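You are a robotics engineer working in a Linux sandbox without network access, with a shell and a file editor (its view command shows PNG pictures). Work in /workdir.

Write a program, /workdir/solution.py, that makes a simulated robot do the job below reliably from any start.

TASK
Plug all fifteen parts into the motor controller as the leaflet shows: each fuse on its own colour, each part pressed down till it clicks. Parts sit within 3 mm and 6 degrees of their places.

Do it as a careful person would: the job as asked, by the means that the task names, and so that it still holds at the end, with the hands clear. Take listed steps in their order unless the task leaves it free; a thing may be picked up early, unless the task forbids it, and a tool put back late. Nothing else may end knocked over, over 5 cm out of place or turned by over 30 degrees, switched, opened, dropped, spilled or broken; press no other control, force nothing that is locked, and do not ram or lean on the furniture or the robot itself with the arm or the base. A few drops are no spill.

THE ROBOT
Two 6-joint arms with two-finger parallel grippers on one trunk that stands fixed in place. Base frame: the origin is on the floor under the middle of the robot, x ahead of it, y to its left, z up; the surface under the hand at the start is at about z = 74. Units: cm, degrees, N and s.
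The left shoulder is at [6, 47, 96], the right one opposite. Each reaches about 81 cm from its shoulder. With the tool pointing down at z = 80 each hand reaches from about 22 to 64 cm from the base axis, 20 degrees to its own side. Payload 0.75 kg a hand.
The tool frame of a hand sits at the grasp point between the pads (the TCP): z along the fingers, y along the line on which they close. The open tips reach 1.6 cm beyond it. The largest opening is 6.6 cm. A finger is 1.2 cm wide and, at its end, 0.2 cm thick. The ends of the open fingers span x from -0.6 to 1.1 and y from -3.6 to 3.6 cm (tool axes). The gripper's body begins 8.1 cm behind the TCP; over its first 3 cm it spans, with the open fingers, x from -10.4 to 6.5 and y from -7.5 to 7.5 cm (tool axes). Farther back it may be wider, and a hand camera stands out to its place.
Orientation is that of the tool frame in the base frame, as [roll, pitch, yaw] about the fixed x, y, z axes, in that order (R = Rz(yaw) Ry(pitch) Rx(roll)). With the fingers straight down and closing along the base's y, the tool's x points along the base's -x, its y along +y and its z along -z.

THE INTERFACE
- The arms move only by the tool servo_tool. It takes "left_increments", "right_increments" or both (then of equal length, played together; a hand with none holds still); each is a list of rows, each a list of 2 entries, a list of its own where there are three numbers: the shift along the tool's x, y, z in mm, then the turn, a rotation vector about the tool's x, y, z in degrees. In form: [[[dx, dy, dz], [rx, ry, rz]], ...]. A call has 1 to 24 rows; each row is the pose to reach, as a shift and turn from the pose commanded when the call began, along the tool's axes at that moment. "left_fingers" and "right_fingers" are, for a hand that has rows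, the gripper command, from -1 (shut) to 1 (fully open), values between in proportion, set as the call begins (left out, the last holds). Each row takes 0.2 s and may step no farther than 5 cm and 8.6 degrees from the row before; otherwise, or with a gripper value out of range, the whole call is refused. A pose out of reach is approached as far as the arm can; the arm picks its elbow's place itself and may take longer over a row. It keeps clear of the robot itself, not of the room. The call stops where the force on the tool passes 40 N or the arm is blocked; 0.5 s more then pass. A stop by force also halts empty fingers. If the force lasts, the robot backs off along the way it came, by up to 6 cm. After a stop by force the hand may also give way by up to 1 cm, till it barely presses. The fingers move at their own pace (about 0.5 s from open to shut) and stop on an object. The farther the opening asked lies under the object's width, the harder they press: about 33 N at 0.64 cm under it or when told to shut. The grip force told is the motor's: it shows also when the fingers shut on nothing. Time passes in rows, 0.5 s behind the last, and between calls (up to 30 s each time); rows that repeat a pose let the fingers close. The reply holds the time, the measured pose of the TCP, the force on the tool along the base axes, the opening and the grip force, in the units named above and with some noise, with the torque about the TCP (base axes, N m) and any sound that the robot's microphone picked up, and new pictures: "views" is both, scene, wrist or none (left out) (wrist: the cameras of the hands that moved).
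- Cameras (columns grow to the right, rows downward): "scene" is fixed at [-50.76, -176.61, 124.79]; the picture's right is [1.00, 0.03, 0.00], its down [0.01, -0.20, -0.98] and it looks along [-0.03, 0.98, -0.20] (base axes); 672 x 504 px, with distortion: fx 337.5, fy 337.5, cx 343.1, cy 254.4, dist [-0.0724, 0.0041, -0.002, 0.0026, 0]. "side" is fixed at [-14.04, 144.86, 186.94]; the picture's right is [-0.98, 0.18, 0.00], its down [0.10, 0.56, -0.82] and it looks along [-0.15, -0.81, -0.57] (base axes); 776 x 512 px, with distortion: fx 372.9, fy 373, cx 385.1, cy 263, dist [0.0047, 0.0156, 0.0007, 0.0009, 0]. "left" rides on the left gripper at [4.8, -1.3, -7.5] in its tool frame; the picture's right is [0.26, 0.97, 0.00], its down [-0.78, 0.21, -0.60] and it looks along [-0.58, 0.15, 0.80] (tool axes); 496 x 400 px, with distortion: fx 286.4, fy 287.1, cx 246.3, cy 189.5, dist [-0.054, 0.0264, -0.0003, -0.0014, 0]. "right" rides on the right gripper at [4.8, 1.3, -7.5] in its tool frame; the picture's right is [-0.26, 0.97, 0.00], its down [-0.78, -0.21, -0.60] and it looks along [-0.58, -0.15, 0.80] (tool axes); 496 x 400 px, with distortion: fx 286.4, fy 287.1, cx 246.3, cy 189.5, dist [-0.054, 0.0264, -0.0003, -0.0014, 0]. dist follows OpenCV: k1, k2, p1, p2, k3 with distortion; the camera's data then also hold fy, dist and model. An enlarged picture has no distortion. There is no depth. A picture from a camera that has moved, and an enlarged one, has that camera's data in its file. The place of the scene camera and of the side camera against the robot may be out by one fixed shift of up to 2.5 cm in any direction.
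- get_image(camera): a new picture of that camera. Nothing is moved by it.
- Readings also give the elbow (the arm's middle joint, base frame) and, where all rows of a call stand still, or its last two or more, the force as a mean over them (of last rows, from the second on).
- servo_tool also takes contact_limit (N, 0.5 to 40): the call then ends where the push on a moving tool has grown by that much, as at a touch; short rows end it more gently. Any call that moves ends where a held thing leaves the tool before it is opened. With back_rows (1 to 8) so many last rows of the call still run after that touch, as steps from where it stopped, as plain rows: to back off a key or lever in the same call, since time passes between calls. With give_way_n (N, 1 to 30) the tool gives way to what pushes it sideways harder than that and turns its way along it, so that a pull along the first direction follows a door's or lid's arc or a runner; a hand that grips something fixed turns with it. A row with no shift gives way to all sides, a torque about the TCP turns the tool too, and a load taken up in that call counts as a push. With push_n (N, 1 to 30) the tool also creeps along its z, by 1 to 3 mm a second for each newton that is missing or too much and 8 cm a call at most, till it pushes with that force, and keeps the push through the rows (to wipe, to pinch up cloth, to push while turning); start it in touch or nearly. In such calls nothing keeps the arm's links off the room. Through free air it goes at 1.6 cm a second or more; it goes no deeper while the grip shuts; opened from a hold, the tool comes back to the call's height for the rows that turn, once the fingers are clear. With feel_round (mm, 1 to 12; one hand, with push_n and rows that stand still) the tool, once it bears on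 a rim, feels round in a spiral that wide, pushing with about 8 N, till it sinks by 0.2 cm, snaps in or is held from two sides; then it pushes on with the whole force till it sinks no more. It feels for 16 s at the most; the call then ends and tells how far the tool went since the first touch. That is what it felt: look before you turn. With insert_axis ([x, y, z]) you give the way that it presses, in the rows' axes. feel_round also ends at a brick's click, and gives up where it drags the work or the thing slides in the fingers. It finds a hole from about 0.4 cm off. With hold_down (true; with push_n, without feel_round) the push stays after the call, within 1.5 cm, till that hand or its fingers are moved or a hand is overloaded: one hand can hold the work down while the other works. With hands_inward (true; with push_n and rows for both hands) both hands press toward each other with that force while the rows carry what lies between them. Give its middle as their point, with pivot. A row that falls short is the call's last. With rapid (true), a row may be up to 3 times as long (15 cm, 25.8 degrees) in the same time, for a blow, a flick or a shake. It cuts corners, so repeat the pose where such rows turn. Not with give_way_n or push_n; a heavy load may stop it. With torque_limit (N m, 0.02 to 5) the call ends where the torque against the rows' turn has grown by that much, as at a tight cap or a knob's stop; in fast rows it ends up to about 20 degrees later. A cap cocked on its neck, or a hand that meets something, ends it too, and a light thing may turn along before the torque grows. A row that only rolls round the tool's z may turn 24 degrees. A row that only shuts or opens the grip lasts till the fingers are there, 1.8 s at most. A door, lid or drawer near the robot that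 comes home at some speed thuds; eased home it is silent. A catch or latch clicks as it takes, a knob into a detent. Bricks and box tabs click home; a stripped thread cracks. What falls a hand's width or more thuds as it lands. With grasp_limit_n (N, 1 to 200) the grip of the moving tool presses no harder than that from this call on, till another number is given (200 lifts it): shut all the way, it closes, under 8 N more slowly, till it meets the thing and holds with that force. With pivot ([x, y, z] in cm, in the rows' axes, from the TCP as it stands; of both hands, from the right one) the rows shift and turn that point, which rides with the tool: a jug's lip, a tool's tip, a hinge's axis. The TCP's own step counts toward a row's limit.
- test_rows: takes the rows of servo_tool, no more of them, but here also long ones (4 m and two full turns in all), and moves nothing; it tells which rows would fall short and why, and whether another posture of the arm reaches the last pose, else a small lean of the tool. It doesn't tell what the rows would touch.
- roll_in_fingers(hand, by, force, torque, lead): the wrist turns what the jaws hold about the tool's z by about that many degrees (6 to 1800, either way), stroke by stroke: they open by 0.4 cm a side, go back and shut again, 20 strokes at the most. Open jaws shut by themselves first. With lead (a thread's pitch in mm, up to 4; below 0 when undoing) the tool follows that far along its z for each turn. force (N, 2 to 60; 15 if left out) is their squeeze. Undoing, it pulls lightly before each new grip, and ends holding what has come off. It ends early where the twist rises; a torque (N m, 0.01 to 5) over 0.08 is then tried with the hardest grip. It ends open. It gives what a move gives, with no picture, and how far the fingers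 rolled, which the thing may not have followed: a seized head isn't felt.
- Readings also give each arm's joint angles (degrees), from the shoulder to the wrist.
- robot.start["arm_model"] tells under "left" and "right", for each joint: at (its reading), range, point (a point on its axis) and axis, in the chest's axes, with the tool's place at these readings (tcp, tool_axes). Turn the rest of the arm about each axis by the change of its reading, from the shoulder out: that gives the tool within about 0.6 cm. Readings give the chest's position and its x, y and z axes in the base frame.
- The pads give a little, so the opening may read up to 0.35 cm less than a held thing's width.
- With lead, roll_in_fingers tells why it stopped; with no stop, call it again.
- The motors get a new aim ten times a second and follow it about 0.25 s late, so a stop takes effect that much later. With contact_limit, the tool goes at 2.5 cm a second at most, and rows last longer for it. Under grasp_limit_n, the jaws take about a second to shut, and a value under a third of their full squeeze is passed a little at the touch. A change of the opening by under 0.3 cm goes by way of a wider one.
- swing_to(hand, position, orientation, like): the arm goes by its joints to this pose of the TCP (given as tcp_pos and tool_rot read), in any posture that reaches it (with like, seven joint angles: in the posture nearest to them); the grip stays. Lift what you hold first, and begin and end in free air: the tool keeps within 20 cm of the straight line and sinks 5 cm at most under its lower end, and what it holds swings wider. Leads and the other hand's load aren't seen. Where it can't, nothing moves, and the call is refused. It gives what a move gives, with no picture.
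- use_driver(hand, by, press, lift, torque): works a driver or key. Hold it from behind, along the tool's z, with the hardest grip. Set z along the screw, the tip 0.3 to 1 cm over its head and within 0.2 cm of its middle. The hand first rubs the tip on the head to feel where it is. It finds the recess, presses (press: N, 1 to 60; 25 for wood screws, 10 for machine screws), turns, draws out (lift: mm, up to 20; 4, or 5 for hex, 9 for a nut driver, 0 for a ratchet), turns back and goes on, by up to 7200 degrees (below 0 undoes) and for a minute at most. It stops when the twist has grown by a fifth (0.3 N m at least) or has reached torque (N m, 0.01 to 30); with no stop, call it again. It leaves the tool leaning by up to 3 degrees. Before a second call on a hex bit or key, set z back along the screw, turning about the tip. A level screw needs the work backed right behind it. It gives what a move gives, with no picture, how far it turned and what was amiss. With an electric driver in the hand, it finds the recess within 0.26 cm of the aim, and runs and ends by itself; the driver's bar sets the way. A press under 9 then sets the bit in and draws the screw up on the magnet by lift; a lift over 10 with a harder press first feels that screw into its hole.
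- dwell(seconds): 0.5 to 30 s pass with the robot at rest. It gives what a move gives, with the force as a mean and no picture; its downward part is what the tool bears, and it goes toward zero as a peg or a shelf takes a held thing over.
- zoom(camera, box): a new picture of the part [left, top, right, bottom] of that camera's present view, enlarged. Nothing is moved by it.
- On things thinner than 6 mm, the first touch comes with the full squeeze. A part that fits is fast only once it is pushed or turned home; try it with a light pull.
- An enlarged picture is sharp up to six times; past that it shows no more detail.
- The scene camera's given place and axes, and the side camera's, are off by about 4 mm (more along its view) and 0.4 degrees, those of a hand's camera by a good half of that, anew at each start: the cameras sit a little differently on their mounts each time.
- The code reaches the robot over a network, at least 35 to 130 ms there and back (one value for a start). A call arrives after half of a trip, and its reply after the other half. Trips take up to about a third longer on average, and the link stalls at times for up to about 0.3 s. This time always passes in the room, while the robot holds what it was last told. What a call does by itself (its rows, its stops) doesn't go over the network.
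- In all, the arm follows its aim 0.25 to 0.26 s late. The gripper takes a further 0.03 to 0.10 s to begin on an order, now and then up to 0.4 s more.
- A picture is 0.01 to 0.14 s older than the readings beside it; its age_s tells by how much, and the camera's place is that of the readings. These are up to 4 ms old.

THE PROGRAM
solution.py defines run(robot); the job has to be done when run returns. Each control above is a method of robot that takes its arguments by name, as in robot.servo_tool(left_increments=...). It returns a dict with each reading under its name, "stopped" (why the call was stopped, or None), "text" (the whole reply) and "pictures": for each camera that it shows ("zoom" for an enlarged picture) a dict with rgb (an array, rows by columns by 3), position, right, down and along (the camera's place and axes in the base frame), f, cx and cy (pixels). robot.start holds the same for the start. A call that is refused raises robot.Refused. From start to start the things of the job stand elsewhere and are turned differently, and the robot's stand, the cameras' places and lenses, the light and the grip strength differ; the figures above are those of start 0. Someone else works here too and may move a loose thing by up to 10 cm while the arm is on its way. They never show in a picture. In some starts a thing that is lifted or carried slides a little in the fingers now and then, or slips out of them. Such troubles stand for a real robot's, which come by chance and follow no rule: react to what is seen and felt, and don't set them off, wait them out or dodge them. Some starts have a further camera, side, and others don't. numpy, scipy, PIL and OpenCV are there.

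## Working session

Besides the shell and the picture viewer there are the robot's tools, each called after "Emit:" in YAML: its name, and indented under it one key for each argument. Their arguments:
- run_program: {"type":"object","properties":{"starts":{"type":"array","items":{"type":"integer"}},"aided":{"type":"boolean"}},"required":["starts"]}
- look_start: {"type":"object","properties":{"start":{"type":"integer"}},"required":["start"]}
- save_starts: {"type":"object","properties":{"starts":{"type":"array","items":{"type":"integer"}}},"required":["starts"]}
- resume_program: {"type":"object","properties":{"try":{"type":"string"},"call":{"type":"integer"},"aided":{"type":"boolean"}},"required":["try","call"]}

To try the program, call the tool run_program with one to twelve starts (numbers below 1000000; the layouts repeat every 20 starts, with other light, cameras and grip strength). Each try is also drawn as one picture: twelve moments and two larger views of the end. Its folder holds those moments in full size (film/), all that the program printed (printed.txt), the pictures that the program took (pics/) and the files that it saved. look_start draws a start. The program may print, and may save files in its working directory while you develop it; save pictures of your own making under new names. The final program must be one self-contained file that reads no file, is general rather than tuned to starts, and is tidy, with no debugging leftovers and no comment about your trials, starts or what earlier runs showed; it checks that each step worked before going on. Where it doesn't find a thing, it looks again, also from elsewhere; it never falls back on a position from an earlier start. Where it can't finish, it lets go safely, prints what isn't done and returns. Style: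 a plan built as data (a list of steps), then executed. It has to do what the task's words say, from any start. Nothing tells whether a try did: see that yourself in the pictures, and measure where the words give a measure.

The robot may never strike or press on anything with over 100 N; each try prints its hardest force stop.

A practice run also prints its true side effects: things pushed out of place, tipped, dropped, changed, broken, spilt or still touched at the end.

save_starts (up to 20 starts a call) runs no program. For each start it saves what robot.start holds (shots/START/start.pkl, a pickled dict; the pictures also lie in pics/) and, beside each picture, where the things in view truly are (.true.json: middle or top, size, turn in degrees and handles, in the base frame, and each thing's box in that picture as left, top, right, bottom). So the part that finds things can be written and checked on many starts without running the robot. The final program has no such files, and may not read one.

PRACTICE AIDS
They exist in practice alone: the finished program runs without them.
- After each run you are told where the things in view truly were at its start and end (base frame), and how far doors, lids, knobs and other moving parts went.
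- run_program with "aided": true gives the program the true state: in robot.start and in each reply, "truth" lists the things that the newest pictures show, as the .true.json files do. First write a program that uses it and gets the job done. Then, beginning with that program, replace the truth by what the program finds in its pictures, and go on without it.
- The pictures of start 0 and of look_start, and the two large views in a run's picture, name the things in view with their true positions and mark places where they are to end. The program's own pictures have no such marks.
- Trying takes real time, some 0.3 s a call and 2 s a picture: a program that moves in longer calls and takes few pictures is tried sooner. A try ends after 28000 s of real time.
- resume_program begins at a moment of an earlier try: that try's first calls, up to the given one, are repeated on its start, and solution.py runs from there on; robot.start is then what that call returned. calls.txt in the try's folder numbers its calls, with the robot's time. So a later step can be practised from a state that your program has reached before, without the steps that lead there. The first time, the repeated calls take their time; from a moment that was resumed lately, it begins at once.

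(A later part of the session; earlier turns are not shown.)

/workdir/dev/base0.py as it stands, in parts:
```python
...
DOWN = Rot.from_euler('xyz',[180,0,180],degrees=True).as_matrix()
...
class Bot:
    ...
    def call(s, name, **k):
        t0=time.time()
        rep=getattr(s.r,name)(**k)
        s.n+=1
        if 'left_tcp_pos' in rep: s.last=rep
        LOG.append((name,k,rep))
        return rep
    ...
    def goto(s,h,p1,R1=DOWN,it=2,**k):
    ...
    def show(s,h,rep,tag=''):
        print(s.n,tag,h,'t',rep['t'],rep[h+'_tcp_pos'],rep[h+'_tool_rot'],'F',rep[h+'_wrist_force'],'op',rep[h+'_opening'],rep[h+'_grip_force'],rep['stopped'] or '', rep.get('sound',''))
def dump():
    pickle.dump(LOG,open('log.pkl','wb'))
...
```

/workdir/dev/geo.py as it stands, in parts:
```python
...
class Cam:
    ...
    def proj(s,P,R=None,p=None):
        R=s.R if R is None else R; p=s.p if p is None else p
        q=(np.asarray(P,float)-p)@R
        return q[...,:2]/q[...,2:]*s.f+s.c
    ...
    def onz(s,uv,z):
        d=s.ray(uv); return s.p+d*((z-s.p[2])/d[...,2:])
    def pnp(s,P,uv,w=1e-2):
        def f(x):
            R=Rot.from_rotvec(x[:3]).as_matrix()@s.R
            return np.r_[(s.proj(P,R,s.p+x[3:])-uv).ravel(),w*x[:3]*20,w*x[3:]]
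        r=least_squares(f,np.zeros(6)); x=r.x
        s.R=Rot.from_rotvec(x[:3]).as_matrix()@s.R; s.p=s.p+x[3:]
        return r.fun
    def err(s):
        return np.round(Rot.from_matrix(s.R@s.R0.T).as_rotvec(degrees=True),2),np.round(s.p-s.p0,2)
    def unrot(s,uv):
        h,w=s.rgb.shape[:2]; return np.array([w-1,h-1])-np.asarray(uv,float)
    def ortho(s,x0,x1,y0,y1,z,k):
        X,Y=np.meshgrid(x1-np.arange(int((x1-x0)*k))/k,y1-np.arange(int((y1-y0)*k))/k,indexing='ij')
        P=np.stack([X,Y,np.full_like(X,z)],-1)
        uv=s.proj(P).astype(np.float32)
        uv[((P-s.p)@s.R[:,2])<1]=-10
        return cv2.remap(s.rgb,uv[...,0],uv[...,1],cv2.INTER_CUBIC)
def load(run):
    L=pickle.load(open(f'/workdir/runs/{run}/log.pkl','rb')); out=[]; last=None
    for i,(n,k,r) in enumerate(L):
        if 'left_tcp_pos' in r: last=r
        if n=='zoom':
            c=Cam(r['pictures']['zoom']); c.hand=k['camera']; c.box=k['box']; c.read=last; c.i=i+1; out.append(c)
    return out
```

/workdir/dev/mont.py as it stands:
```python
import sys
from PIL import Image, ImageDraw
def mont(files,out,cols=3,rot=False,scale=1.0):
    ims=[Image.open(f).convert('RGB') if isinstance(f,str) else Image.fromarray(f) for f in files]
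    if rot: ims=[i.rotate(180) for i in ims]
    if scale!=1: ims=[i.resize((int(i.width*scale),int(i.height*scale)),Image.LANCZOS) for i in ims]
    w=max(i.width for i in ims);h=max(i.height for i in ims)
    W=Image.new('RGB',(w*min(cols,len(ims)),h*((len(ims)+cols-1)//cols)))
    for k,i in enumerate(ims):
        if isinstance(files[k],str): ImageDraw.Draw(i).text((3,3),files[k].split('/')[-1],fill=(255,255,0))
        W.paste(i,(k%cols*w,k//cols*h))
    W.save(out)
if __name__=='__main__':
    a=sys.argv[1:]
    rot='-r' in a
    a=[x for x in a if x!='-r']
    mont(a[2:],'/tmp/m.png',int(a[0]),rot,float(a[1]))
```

View /tmp/m.png

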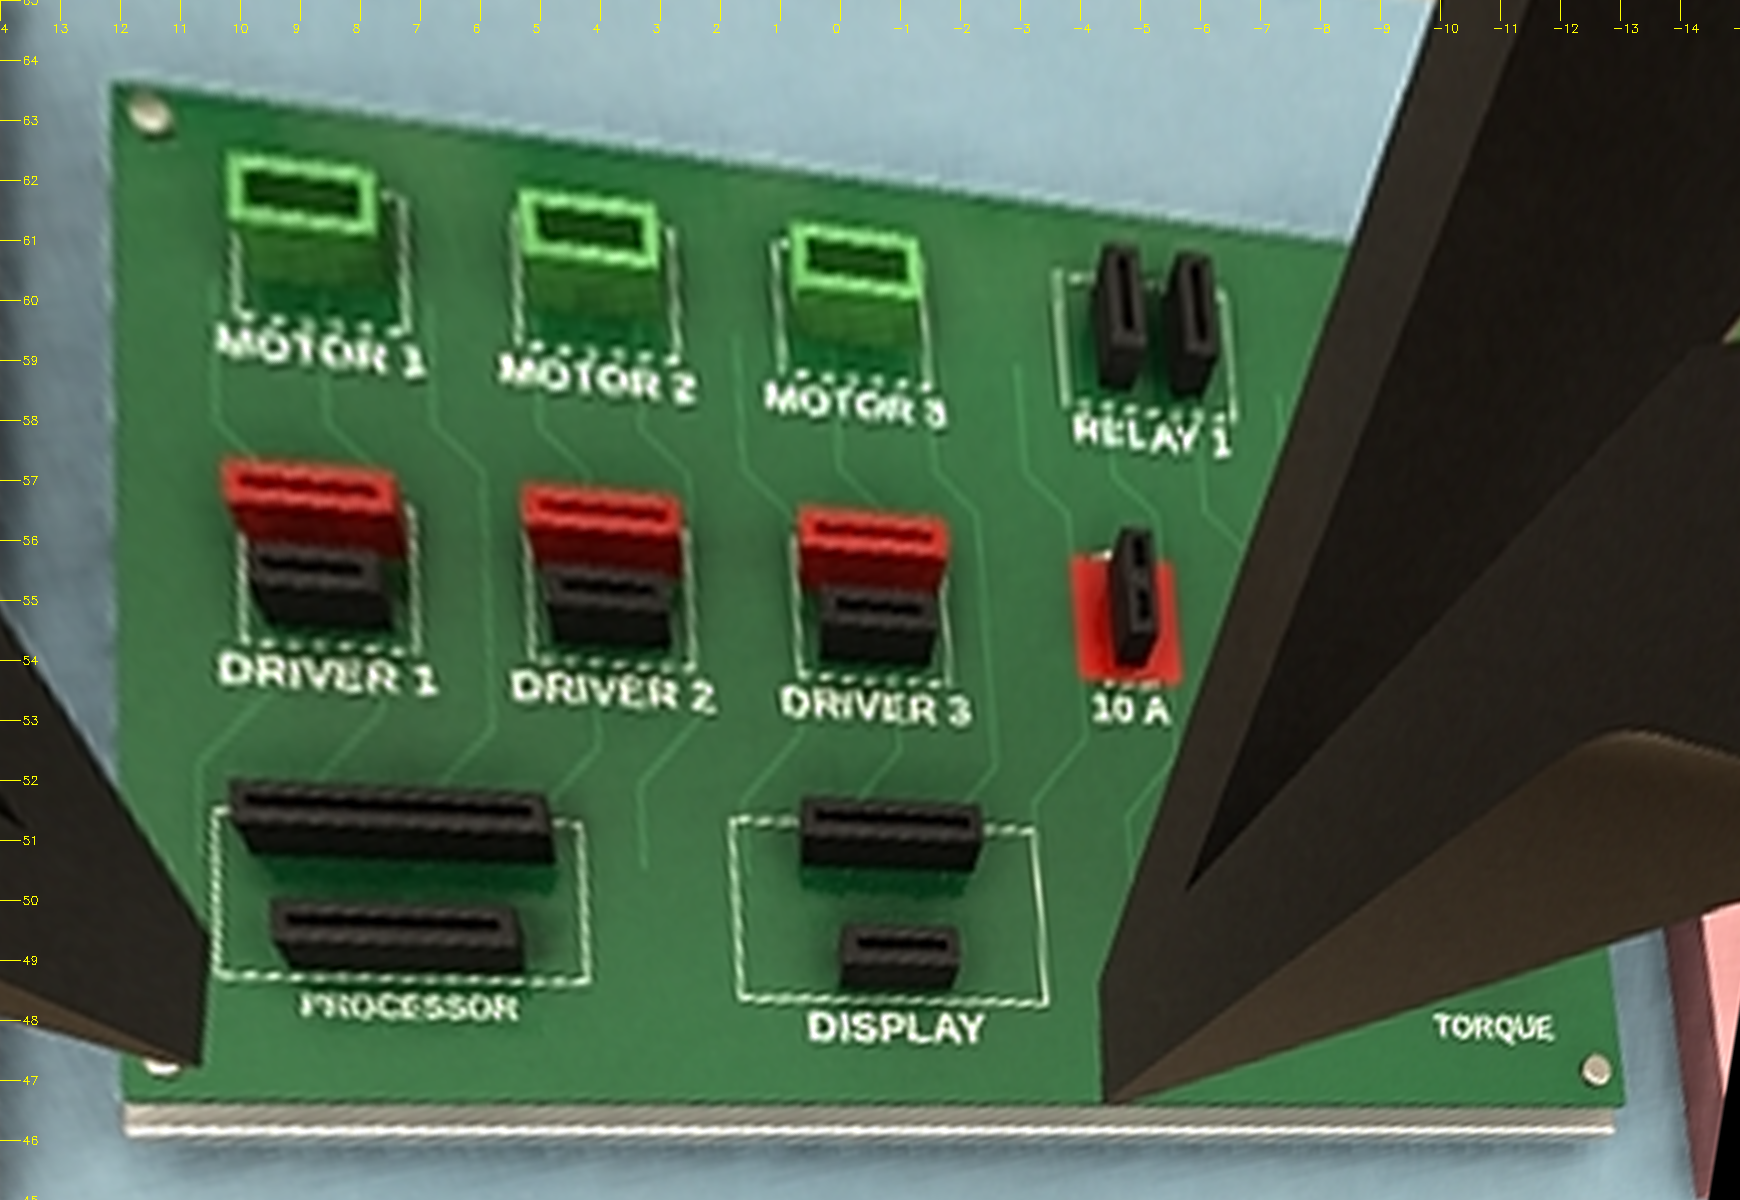

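```bash
cd /workdir; cat > /tmp/a.py <<'EOF'
import sys; sys.path.insert(0,'/workdir/dev')
from geo import *
C=load('004_start1')
c=C[16]
c.pnp([[63.5,12,75.9],[46.5,12,75.9],[46.5,-13,75.9]],c.unrot([[205,113],[141,245],[466,312]]))
def back(u,v): return c.proj([65-v/60,14-u/60,75.9])
BL,BM,FL,FR,RM=[back(*a) for a in [(110,80),(1345,243),(122,1102),(1625,1106),(1608,950)]]
c.R=c.R0.copy(); c.p=c.p0.copy()
R0,p0=c.R0,c.p0
def f(x):
    c.R=Rot.from_rotvec(x[:3]).as_matrix()@R0; c.p=p0+x[3:6]; m=x[6]
    P=c.onz(np.array([BL,BM,FL,FR,RM]),75.9)
    return [P[0,0]-63.5+m,P[0,1]-12+m,P[1,0]-63.5+m,P[2,0]-46.5-m,P[2,1]-12+m,P[3,0]-46.5-m,P[3,1]+13-m,P[4,1]+13-m]
r=least_squares(f,np.zeros(7)); print(r.x,r.fun,c.err())
o=c.ortho(45,65,-15,14,75.9,50)
for x in range(45,66): cv2.line(o,(0,(65-x)*50),(20,(65-x)*50),(255,255,0)); cv2.putText(o,str(x),(22,(65-x)*50+4),0,.4,(255,255,0))
for y in range(-15,15): cv2.line(o,((14-y)*50,0),((14-y)*50,20),(255,255,0)); cv2.putText(o,str(y),((14-y)*50-8,32),0,.4,(255,255,0))
cv2.imwrite('/tmp/m.png',o[...,::-1])
EOF
python3 /tmp/a.py
```

```text
[-0.09100292  0.02759736  0.09506501 -0.60276458 -0.23210497 -0.06043654
  0.25943277] [ 0.00246865 -0.0041313  -0.00241886 -0.00627652  0.0040815   0.00622673
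  0.01174105 -0.01169126] (array([-5.21,  1.58,  5.45]), array([-0.6 , -0.23, -0.06]))
```

View /tmp/m.png

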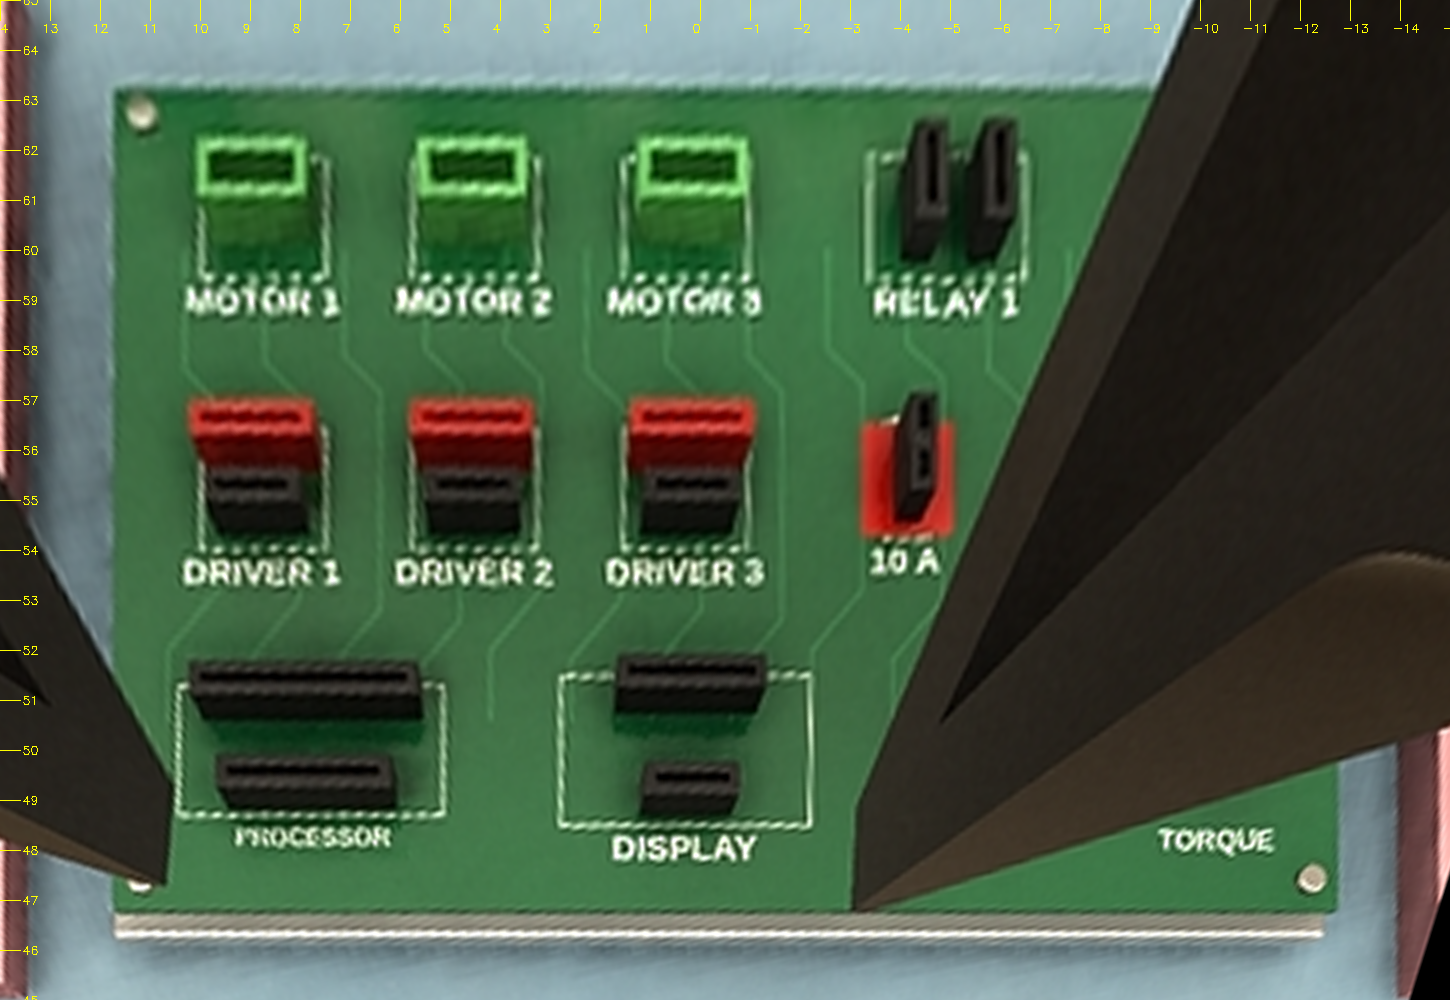

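```bash
cd /workdir; cat >> dev/base0.py <<'EOF'
def ori(tilt,yaw,spin=0):
    return Rot.from_euler('z',yaw,degrees=True).as_matrix()@Rot.from_euler('y',-tilt,degrees=True).as_matrix()@DOWN@Rot.from_euler('z',spin,degrees=True).as_matrix()
EOF
cat dev/base0.py - > solution.py <<'EOF'
def run(robot):
    b=Bot(robot)
    Z=[[0,0,0],[0,0,0]]
    for h,s in (('left',1),('right',-1)):
        b.goto(h,[38,35*s,100],it=1)
        b.goto(h,[50,25*s,110],ori(60,0),it=1)
        for f in (1,0,-0.4,-1,1):
            rep=b.call('servo_tool',**{h+'_increments':[Z]*3,h+'_fingers':f}); b.show(h,rep,f)
            for box in ([0,0,496,400],[130,40,370,232]):
                rep=b.call('zoom',camera=h,box=box)
        for p,t,y in [([44,20,92],0,-10),([50,22,85],-10,-10),([57,22,84],10,-10),([62,22,84],25,-10),([50,25,85],20,-70),([56,20,85],20,40),([44,21,83],25,-10)]:
            b.goto(h,[p[0],p[1]*s-.5,p[2]],ori(t,y*s),it=1)
            for box in ([0,0,496,400],[130,60,370,252]):
                rep=b.call('zoom',camera=h,box=box)
        b.goto(h,[38,35*s,100],it=1)
    h='left'
    b.goto(h,[58,6,86],ori(45,0),it=1)
    rot=Rot.from_matrix(ori(45,0)).as_euler('xyz',degrees=True)
    rep=b.call('swing_to',hand=h,position=[59,6,86],orientation=list(map(float,rot))); b.show(h,rep,'swing'); print(rep['text'])
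    R=ori(45,0)
    def step(d,n=2):
        v=[list(map(float,R.T@np.array(d))),[0,0,0]]
        rep=b.call('servo_tool',**{h+'_increments':[v]*n}); b.show(h,rep,d)
    for ax in range(3):
        for sg,n in ((1,8),(-1,16),(1,8)):
            for i in range(n):
                d=[0,0,0]; d[ax]=sg*1.5; step(d)
    for i in range(3):
        rep=b.call('dwell',seconds=5); b.show(h,rep,'dwell')
    dump()
EOF
```

```text
(no output)
```

Emit:
run_program:
  starts: [1]

```text
start 1: the program ran to its end; ended at 190 s after 179 calls; force stops 0; side effects: none; picture: runs/005_start1/film.png
truly, at the start (base frame, cm): processor module middle [49.0, -24.3, 76.1], turned -90.0 degrees; display module middle [63.0, 24.5, 76.2], turned -90.0 degrees; terminal plug middle [63.0, -17.3, 76.5], turned -90.0 degrees; terminal plug middle [63.0, -22.6, 76.5], turned -90.0 degrees; terminal plug middle [63.0, -27.9, 76.5], turned -90.0 degrees; plug-in relay middle [49.0, 25.0, 77.3], turned -90.0 degrees; plug-in relay middle [49.0, 17.5, 77.3], turned -90.0 degrees; encoder knob middle [63.0, 17.0, 76.8], turned -90.0 degrees; encoder knob middle [49.0, -17.3, 76.8], turned -90.0 degrees; cup carrier middle [52.5, 59.5, 76.9], turned -90.0 degrees; red patch lead middle [44.8, -58.8, 74.3]; cup practice board middle [56.0, 61.0, 75.5], turned -90.0 degrees; red patch plug middle [54.9, -63.3, 74.6], turned -90.0 degrees; small black lid middle [47.5, 44.7, 75.8], turned -90.0 degrees; carrier handle middle [66.5, 59.5, 81.1], turned -90.0 degrees; red patch plug middle [54.9, -54.3, 74.6], turned -90.0 degrees
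truly, at the end (base frame, cm): processor module middle [49.0, -24.3, 76.1], turned -90.0 degrees; display module middle [63.0, 24.5, 76.2], turned -90.0 degrees; terminal plug middle [63.0, -17.3, 76.5], turned -90.0 degrees; terminal plug middle [63.0, -22.6, 76.5], turned -90.0 degrees; terminal plug middle [63.0, -27.9, 76.5], turned -90.0 degrees; plug-in relay middle [49.0, 25.0, 77.3], turned -90.0 degrees; plug-in relay middle [49.0, 17.5, 77.3], turned -90.0 degrees; red fuse middle [56.0, -22.6, 76.2], turned -90.0 degrees; blue fuse middle [56.0, -27.9, 76.2], turned -90.0 degrees; yellow fuse middle [56.0, -17.3, 76.2], turned -90.0 degrees; encoder knob middle [63.0, 17.0, 76.8], turned -90.0 degrees; encoder knob middle [49.0, -17.3, 76.8], turned -90.0 degrees; controller main board middle [55.0, -0.5, 76.7], turned -90.0 degrees; controller kit board middle [56.0, -0.5, 75.0], turned -90.0 degrees; controller leaflet middle [82.8, 4.9, 87.3], turned -90.0 degrees; black patch lead middle [44.8, -44.3, 74.3]
 [0, 0, -1.5] left t 153.3 [58.4, 6.26, 84.15] [177.7, 43.1, 178.4] F [14.0, -16.6, -3.2] op 6.59 0.0  
157 [0, 0, -1.5] left t 154.3 [58.43, 6.27, 84.19] [177.9, 43.2, 178.6] F [9.7, -11.8, -2.1] op 6.59 0.1  
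158 [0, 0, -1.5] left t 155.3 [58.41, 6.3, 84.07] [177.9, 43.2, 178.6] F [12.4, -13.7, -3.3] op 6.59 0.0  
159 [0, 0, -1.5] left t 156.3 [58.44, 6.27, 84.1] [178.1, 43.3, 178.7] F [3.4, -4.8, -1.8] op 6.59 0.0  
160 [0, 0, -1.5] left t 157.2 [58.48, 6.25, 84.12] [178.1, 43.4, 178.7] F [-0.5, -0.2, 0.0] op 6.59 0.0  
161 [0, 0, -1.5] left t 158.2 [58.52, 6.25, 84.17] [178.3, 43.5, 178.9] F [-1.2, 0.2, 0.2] op 6.59 0.1  
162 [0, 0, -1.5] left t 159.2 [58.55, 6.21, 84.21] [178.4, 43.6, 179.0] F [-4.2, 4.5, 2.7] op 6.59 0.0  
163 [0, 0, -1.5] left t 160.1 [58.59, 6.19, 84.25] [178.7, 43.8, 179.2] F [2.6, -2.3, 1.0] op 6.59 0.1  
164 [0, 0, -1.5] left t 161.1 [58.59, 6.17, 84.18] [178.8, 43.9, 179.2] F [2.9, -5.1, 1.2] op 6.59 0.1  
165 [0, 0, -1.5] left t 162.1 [58.6, 6.17, 84.18] [178.8, 43.9, 179.3] F [-6.3, 6.3, 3.1] op 6.59 0.1  
166 [0, 0, -1.5] left t 163.0 [58.65, 6.11, 84.22] [179.2, 44.1, 179.5] F [2.1, -2.3, 3.1] op 6.59 0.1  
167 [0, 0, -1.5] left t 164.0 [58.65, 6.11, 84.17] [179.3, 44.2, 179.6] F [1.1, -2.4, 3.3] op 6.59 0.0  
168 [0, 0, -1.5] left t 165.0 [58.61, 6.14, 83.92] [179.1, 44.1, 179.5] F [-6.5, 6.3, 4.1] op 6.59 0.2  
169 [0, 0, 1.5] left t 166.0 [58.62, 6.15, 83.91] [179.1, 44.1, 179.5] F [-4.2, 3.9, 2.8] op 6.59 0.1  
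170 [0, 0, 1.5] left t 166.9 [58.62, 6.15, 83.89] [179.1, 44.0, 179.4] F [-3.3, 3.3, 1.4] op 6.59 0.0  
171 [0, 0, 1.5] left t 167.9 [58.6, 6.17, 83.86] [178.9, 43.9, 179.2] F [-3.2, 3.6, 0.3] op 6.59 0.0  
172 [0, 0, 1.5] left t 168.9 [58.56, 6.21, 83.8] [178.6, 43.7, 179.0] F [-6.9, 7.7, -0.1] op 6.59 0.0  
173 [0, 0, 1.5] left t 169.9 [58.55, 6.21, 83.79] [178.5, 43.7, 178.9] F [-2.7, 3.4, -1.1] op 6.59 0.0  
174 [0, 0, 1.5] left t 170.8 [58.54, 6.22, 83.79] [178.4, 43.6, 178.9] F [-3.4, 2.2, -2.3] op 6.59 0.1  
175 [0, 0, 1.5] left t 171.8 [58.55, 6.25, 83.88] [178.2, 43.5, 178.8] F [-6.4, 6.6, -1.6] op 6.59 0.0  
176 [0, 0, 1.5] left t 172.8 [58.55, 6.25, 83.89] [178.2, 43.5, 178.8] F [-5.3, 4.7, -2.1] op 6.59 0.0  
177 dwell left t 178.3 [58.59, 6.25, 84.01] [178.3, 43.5, 178.9] F [4.0, -4.9, -1.6] op 6.59 0.2  
178 dwell left t 183.9 [58.61, 6.27, 84.06] [178.4, 43.6, 178.9] F [3.4, -3.9, -1.9] op 6.59 0.0  
179 dwell left t 189.5 [58.61, 6.28, 84.12] [178.4, 43.6, 179.0] F [1.4, -3.3, -1.7] op 6.59 0.1
```

```bash
cd /workdir/runs/005_start1; sed -n '/swing/,$p' printed.txt | sed 's/ op 6.*//; s/left t [0-9.]* //' | grep -v '^right\|^chest' | head -88; grep -E '^[0-9]+ -?[01]' printed.txt; F=($(ls pics/*zoom.png)); python3 /workdir/dev/mont.py -r 4 1 ${F[@]:0:4} ${F[@]:6:2} ${F[@]:24:2} ${F[@]:12:12}
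```

```text
80 swing [58.58, 6.14, 84.99] [178.8, 44.1, 178.8] F [-13.6, 13.8, 2.4]
t: 79.1
left_tcp_pos: [58.58, 6.14, 84.99]
left_tool_rot: [178.8, 44.1, 178.8]
left_wrist_force: [-13.6, 13.8, 2.4]
left_wrist_torque: [-0.11, -0.15, -0.23]
left_opening: 6.59
left_grip_force: 0.0
left_joint angles: [46.7, 54.3, 0.0, 53.7, -43.6, 47.8, 69.1]
left_elbow: [25.1, 26.71, 108.7]
81 [1.5, 0, 0] [58.79, 6.12, 84.89] [178.7, 44.0, 178.8] F [-11.3, 12.3, 1.3]
82 [1.5, 0, 0] [58.87, 6.05, 85.02] [178.8, 44.0, 178.8] F [-14.5, 14.3, 1.8]
83 [1.5, 0, 0] [59.09, 5.97, 85.06] [178.9, 44.0, 178.9] F [-13.8, 14.9, 2.5]
84 [1.5, 0, 0] [59.23, 6.06, 85.02] [178.9, 44.0, 179.0] F [-13.2, 14.1, 1.8]
85 [1.5, 0, 0] [59.43, 6.05, 85.05] [178.8, 44.0, 178.9] F [-11.5, 11.4, 2.6]
86 [1.5, 0, 0] [59.6, 6.13, 85.01] [178.7, 44.0, 178.8] F [-13.5, 13.9, 2.1]
87 [1.5, 0, 0] [59.76, 6.03, 84.98] [178.8, 44.1, 178.8] F [-14.0, 15.0, 3.8]
88 [1.5, 0, 0] [60.03, 6.06, 84.85] [178.8, 44.0, 178.9] F [-14.3, 15.1, 2.2]
89 [-1.5, 0, 0] [60.02, 6.08, 84.83] [178.9, 44.0, 179.0] F [1.5, -0.8, 2.6]
90 [-1.5, 0, 0] [59.83, 6.39, 84.35] [178.6, 43.7, 179.3] F [4.1, -4.6, -0.1]
91 [-1.5, 0, 0] [59.65, 6.39, 84.11] [178.4, 43.5, 179.3] F [9.0, -9.3, -0.1]
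92 [-1.5, 0, 0] [59.42, 6.49, 83.69] [178.1, 43.3, 179.1] F [11.8, -12.2, -2.4]
93 [-1.5, 0, 0] [59.27, 6.36, 83.64] [178.1, 43.3, 178.9] F [12.9, -13.7, -3.6]
94 [-1.5, 0, 0] [58.9, 6.55, 83.03] [177.4, 42.8, 178.5] F [14.1, -14.6, -6.1]
95 [-1.5, 0, 0] [58.78, 6.56, 82.99] [177.3, 42.8, 178.5] F [16.9, -18.8, -7.0]
96 [-1.5, 0, 0] [58.63, 6.58, 83.01] [177.4, 42.8, 178.5] F [16.8, -17.6, -6.6]
97 [-1.5, 0, 0] [58.63, 6.58, 83.03] [177.4, 42.8, 178.5] F [16.6, -17.6, -6.1]
98 [-1.5, 0, 0] [58.34, 6.63, 83.06] [177.3, 42.8, 178.5] F [16.9, -18.4, -7.5]
99 [-1.5, 0, 0] [58.15, 6.63, 83.1] [177.3, 42.9, 178.5] F [17.2, -18.4, -6.2]
100 [-1.5, 0, 0] [58.01, 6.66, 83.12] [177.4, 42.9, 178.6] F [17.3, -17.8, -5.7]
101 [-1.5, 0, 0] [57.83, 6.61, 83.03] [177.4, 42.8, 178.6] F [16.4, -18.2, -6.4]
102 [-1.5, 0, 0] [57.72, 6.62, 83.07] [177.4, 42.8, 178.6] F [15.5, -17.2, -7.2]
103 [-1.5, 0, 0] [57.56, 6.6, 83.14] [177.4, 42.9, 178.6] F [16.1, -17.7, -6.2]
104 [-1.5, 0, 0] [57.49, 6.62, 83.09] [177.4, 42.9, 178.6] F [16.2, -17.7, -6.7]
105 [1.5, 0, 0] [57.49, 6.61, 83.12] [177.4, 42.9, 178.6] F [8.0, -9.3, -7.4]
106 [1.5, 0, 0] [57.57, 6.45, 83.35] [177.5, 43.0, 178.4] F [-0.8, -0.8, -4.7]
107 [1.5, 0, 0] [57.68, 6.28, 83.65] [177.8, 43.2, 178.4] F [-3.8, 3.3, -4.1]
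108 [1.5, 0, 0] [57.9, 6.15, 84.01] [178.1, 43.4, 178.6] F [-6.0, 5.1, -2.0]
109 [1.5, 0, 0] [58.09, 6.21, 84.19] [178.3, 43.5, 178.7] F [-7.0, 6.9, -0.5]
110 [1.5, 0, 0] [58.2, 6.13, 84.38] [178.5, 43.7, 178.8] F [-8.3, 9.4, -0.3]
111 [1.5, 0, 0] [58.41, 6.14, 84.65] [178.7, 43.9, 179.0] F [-10.5, 11.0, 1.6]
112 [1.5, 0, 0] [58.48, 6.09, 84.82] [178.9, 44.0, 179.1] F [-11.0, 12.3, 2.2]
113 [0, 1.5, 0] [58.63, 6.28, 84.82] [178.8, 43.9, 179.2] F [-2.4, 1.0, 1.2]
114 [0, 1.5, 0] [58.72, 6.34, 84.8] [178.8, 43.9, 179.3] F [-3.3, 2.9, 0.8]
115 [0, 1.5, 0] [58.67, 6.55, 84.45] [178.6, 43.7, 179.0] F [6.3, -8.0, 0.4]
116 [0, 1.5, 0] [58.71, 6.68, 84.29] [178.5, 43.7, 178.9] F [6.7, -7.9, 0.2]
117 [0, 1.5, 0] [58.6, 6.85, 83.96] [178.3, 43.4, 178.8] F [7.7, -8.8, -1.3]
118 [0, 1.5, 0] [58.53, 7.1, 83.56] [177.9, 43.2, 178.5] F [12.2, -13.8, -2.8]
119 [0, 1.5, 0] [58.55, 7.35, 83.36] [177.7, 43.0, 178.4] F [13.2, -16.1, -4.9]
120 [0, 1.5, 0] [58.54, 7.54, 83.15] [177.5, 42.8, 178.3] F [14.2, -16.7, -6.3]
121 [0, -1.5, 0] [58.56, 7.53, 83.19] [177.5, 42.9, 178.3] F [5.5, -5.6, -5.4]
122 [0, -1.5, 0] [58.55, 7.54, 83.23] [177.5, 42.9, 178.4] F [-0.7, 1.4, -4.9]
123 [0, -1.5, 0] [58.7, 7.32, 83.69] [178.0, 43.3, 178.8] F [-3.4, 4.5, -2.8]
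124 [0, -1.5, 0] [58.71, 7.17, 83.86] [178.1, 43.4, 178.9] F [-6.7, 7.1, -2.1]
125 [0, -1.5, 0] [58.64, 7.05, 83.98] [178.3, 43.5, 179.0] F [-6.4, 6.8, -2.2]
126 [0, -1.5, 0] [58.71, 6.76, 84.36] [178.7, 43.8, 179.3] F [-9.9, 9.9, 0.4]
127 [0, -1.5, 0] [58.79, 6.53, 84.79] [179.0, 44.0, 179.6] F [-11.8, 13.8, 1.6]
128 [0, -1.5, 0] [58.81, 6.39, 84.95] [179.1, 44.1, 179.7] F [-12.9, 14.4, 1.7]
129 [0, -1.5, 0] [58.86, 6.37, 85.02] [179.1, 44.1, 179.6] F [-12.2, 14.9, 2.9]
130 [0, -1.5, 0] [58.82, 6.14, 85.0] [179.0, 44.1, 179.6] F [-12.4, 14.8, 2.4]
131 [0, -1.5, 0] [58.85, 6.03, 85.01] [179.1, 44.0, 179.6] F [-12.9, 15.2, 2.0]
132 [0, -1.5, 0] [58.83, 5.82, 84.96] [179.1, 44.1, 179.6] F [-14.1, 13.6, 2.2]
133 [0, -1.5, 0] [58.89, 5.68, 84.9] [179.1, 44.1, 179.7] F [-13.2, 15.8, 2.0]
134 [0, -1.5, 0] [58.85, 5.53, 84.94] [179.1, 44.0, 179.6] F [-14.0, 15.4, 3.0]
135 [0, -1.5, 0] [58.94, 5.44, 84.85] [179.1, 44.1, 179.7] F [-12.7, 15.6, 2.2]
136 [0, -1.5, 0] [58.89, 5.27, 84.9] [179.0, 44.0, 179.6] F [-12.9, 15.2, 1.8]
137 [0, 1.5, 0] [58.87, 5.28, 84.88] [179.0, 44.0, 179.6] F [3.7, -4.6, 0.9]
138 [0, 1.5, 0] [58.73, 5.35, 84.53] [178.7, 43.8, 179.2] F [6.2, -7.4, 2.1]
139 [0, 1.5, 0] [58.6, 5.48, 84.19] [178.4, 43.5, 178.9] F [7.5, -9.7, -1.3]
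140 [0, 1.5, 0] [58.56, 5.52, 84.0] [178.3, 43.4, 178.8] F [9.1, -10.5, -1.1]
141 [0, 1.5, 0] [58.48, 5.73, 83.61] [177.9, 43.2, 178.5] F [12.9, -14.7, -4.1]
142 [0, 1.5, 0] [58.37, 5.93, 83.3] [177.6, 43.0, 178.3] F [14.8, -16.9, -5.3]
143 [0, 1.5, 0] [58.43, 6.15, 83.09] [177.5, 42.9, 178.3] F [16.5, -17.4, -6.4]
144 [0, 1.5, 0] [58.4, 6.21, 82.97] [177.4, 42.8, 178.2] F [16.2, -18.0, -6.7]
145 [0, 0, 1.5] [58.4, 6.2, 83.07] [177.4, 42.9, 178.2] F [13.8, -14.2, -8.3]
146 [0, 0, 1.5] [58.41, 6.19, 83.1] [177.4, 42.9, 178.2] F [9.9, -10.8, -7.8]
147 [0, 0, 1.5] [58.46, 6.17, 83.52] [177.7, 43.1, 178.4] F [16.3, -17.2, -7.4]
148 [0, 0, 1.5] [58.41, 6.2, 83.5] [177.5, 42.9, 178.1] F [9.1, -9.6, -7.3]
149 [0, 0, 1.5] [58.42, 6.19, 83.75] [177.5, 42.9, 178.2] F [10.5, -10.9, -7.0]
150 [0, 0, 1.5] [58.42, 6.19, 83.86] [177.6, 43.0, 178.2] F [11.9, -11.6, -8.1]
151 [0, 0, 1.5] [58.41, 6.22, 83.94] [177.5, 42.9, 178.2] F [10.0, -9.4, -7.3]
152 [0, 0, 1.5] [58.43, 6.22, 84.12] [177.5, 42.9, 178.2] F [10.8, -10.9, -6.7]
153 [0, 0, -1.5] [58.43, 6.22, 84.16] [177.6, 42.9, 178.2] F [10.9, -11.5, -6.3]
154 [0, 0, -1.5] [58.4, 6.22, 84.2] [177.6, 43.0, 178.2] F [11.0, -11.7, -5.1]
155 [0, 0, -1.5] [58.42, 6.22, 84.24] [177.7, 43.0, 178.4] F [11.4, -12.1, -4.2]
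156 [0, 0, -1.5] [58.4, 6.26, 84.15] [177.7, 43.1, 178.4] F [14.0, -16.6, -3.2]
157 [0, 0, -1.5] [58.43, 6.27, 84.19] [177.9, 43.2, 178.6] F [9.7, -11.8, -2.1]
158 [0, 0, -1.5] [58.41, 6.3, 84.07] [177.9, 43.2, 178.6] F [12.4, -13.7, -3.3]
3 1 left t 7.8 [49.8, 25.37, 109.98] [179.4, 59.9, 179.8] F [-4.6, 4.3, -0.5] op 6.59 0.1  
6 0 left t 9.2 [49.85, 25.26, 110.06] [179.6, 60.3, -179.9] F [-4.0, 4.6, -0.8] op 3.3 0.0  
9 -0.4 left t 10.8 [49.84, 25.26, 110.0] [178.9, 60.1, 179.2] F [-5.0, 2.6, -0.7] op 1.99 0.1  
12 -1 left t 12.3 [49.85, 25.25, 110.01] [179.2, 60.1, 179.6] F [-4.3, 4.7, -0.1] op 0.0 16.2  
15 1 left t 14.0 [49.86, 25.24, 110.02] [179.9, 60.1, -179.6] F [-4.3, 4.3, -1.4] op 6.59 0.1  
42 1 right t 44.9 [49.93, -25.54, 109.87] [-179.6, 59.9, 179.9] F [-7.4, -5.9, -1.7] op 6.59 0.0  
45 0 right t 46.4 [50.01, -25.41, 109.98] [179.9, 60.2, 179.7] F [-3.5, -3.0, 1.2] op 3.3 0.1  
48 -0.4 right t 47.7 [50.02, -25.4, 109.97] [179.9, 60.2, 179.6] F [-6.0, -6.1, -2.7] op 1.99 0.0  
51 -1 right t 49.2 [50.04, -25.39, 109.96] [179.9, 60.2, 179.5] F [-5.9, -6.1, -2.8] op 0.0 15.6  
54 1 right t 51.5 [50.04, -25.39, 109.97] [179.9, 60.2, 179.5] F [-1.1, -0.7, -1.1] op 6.57 0.0  
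```

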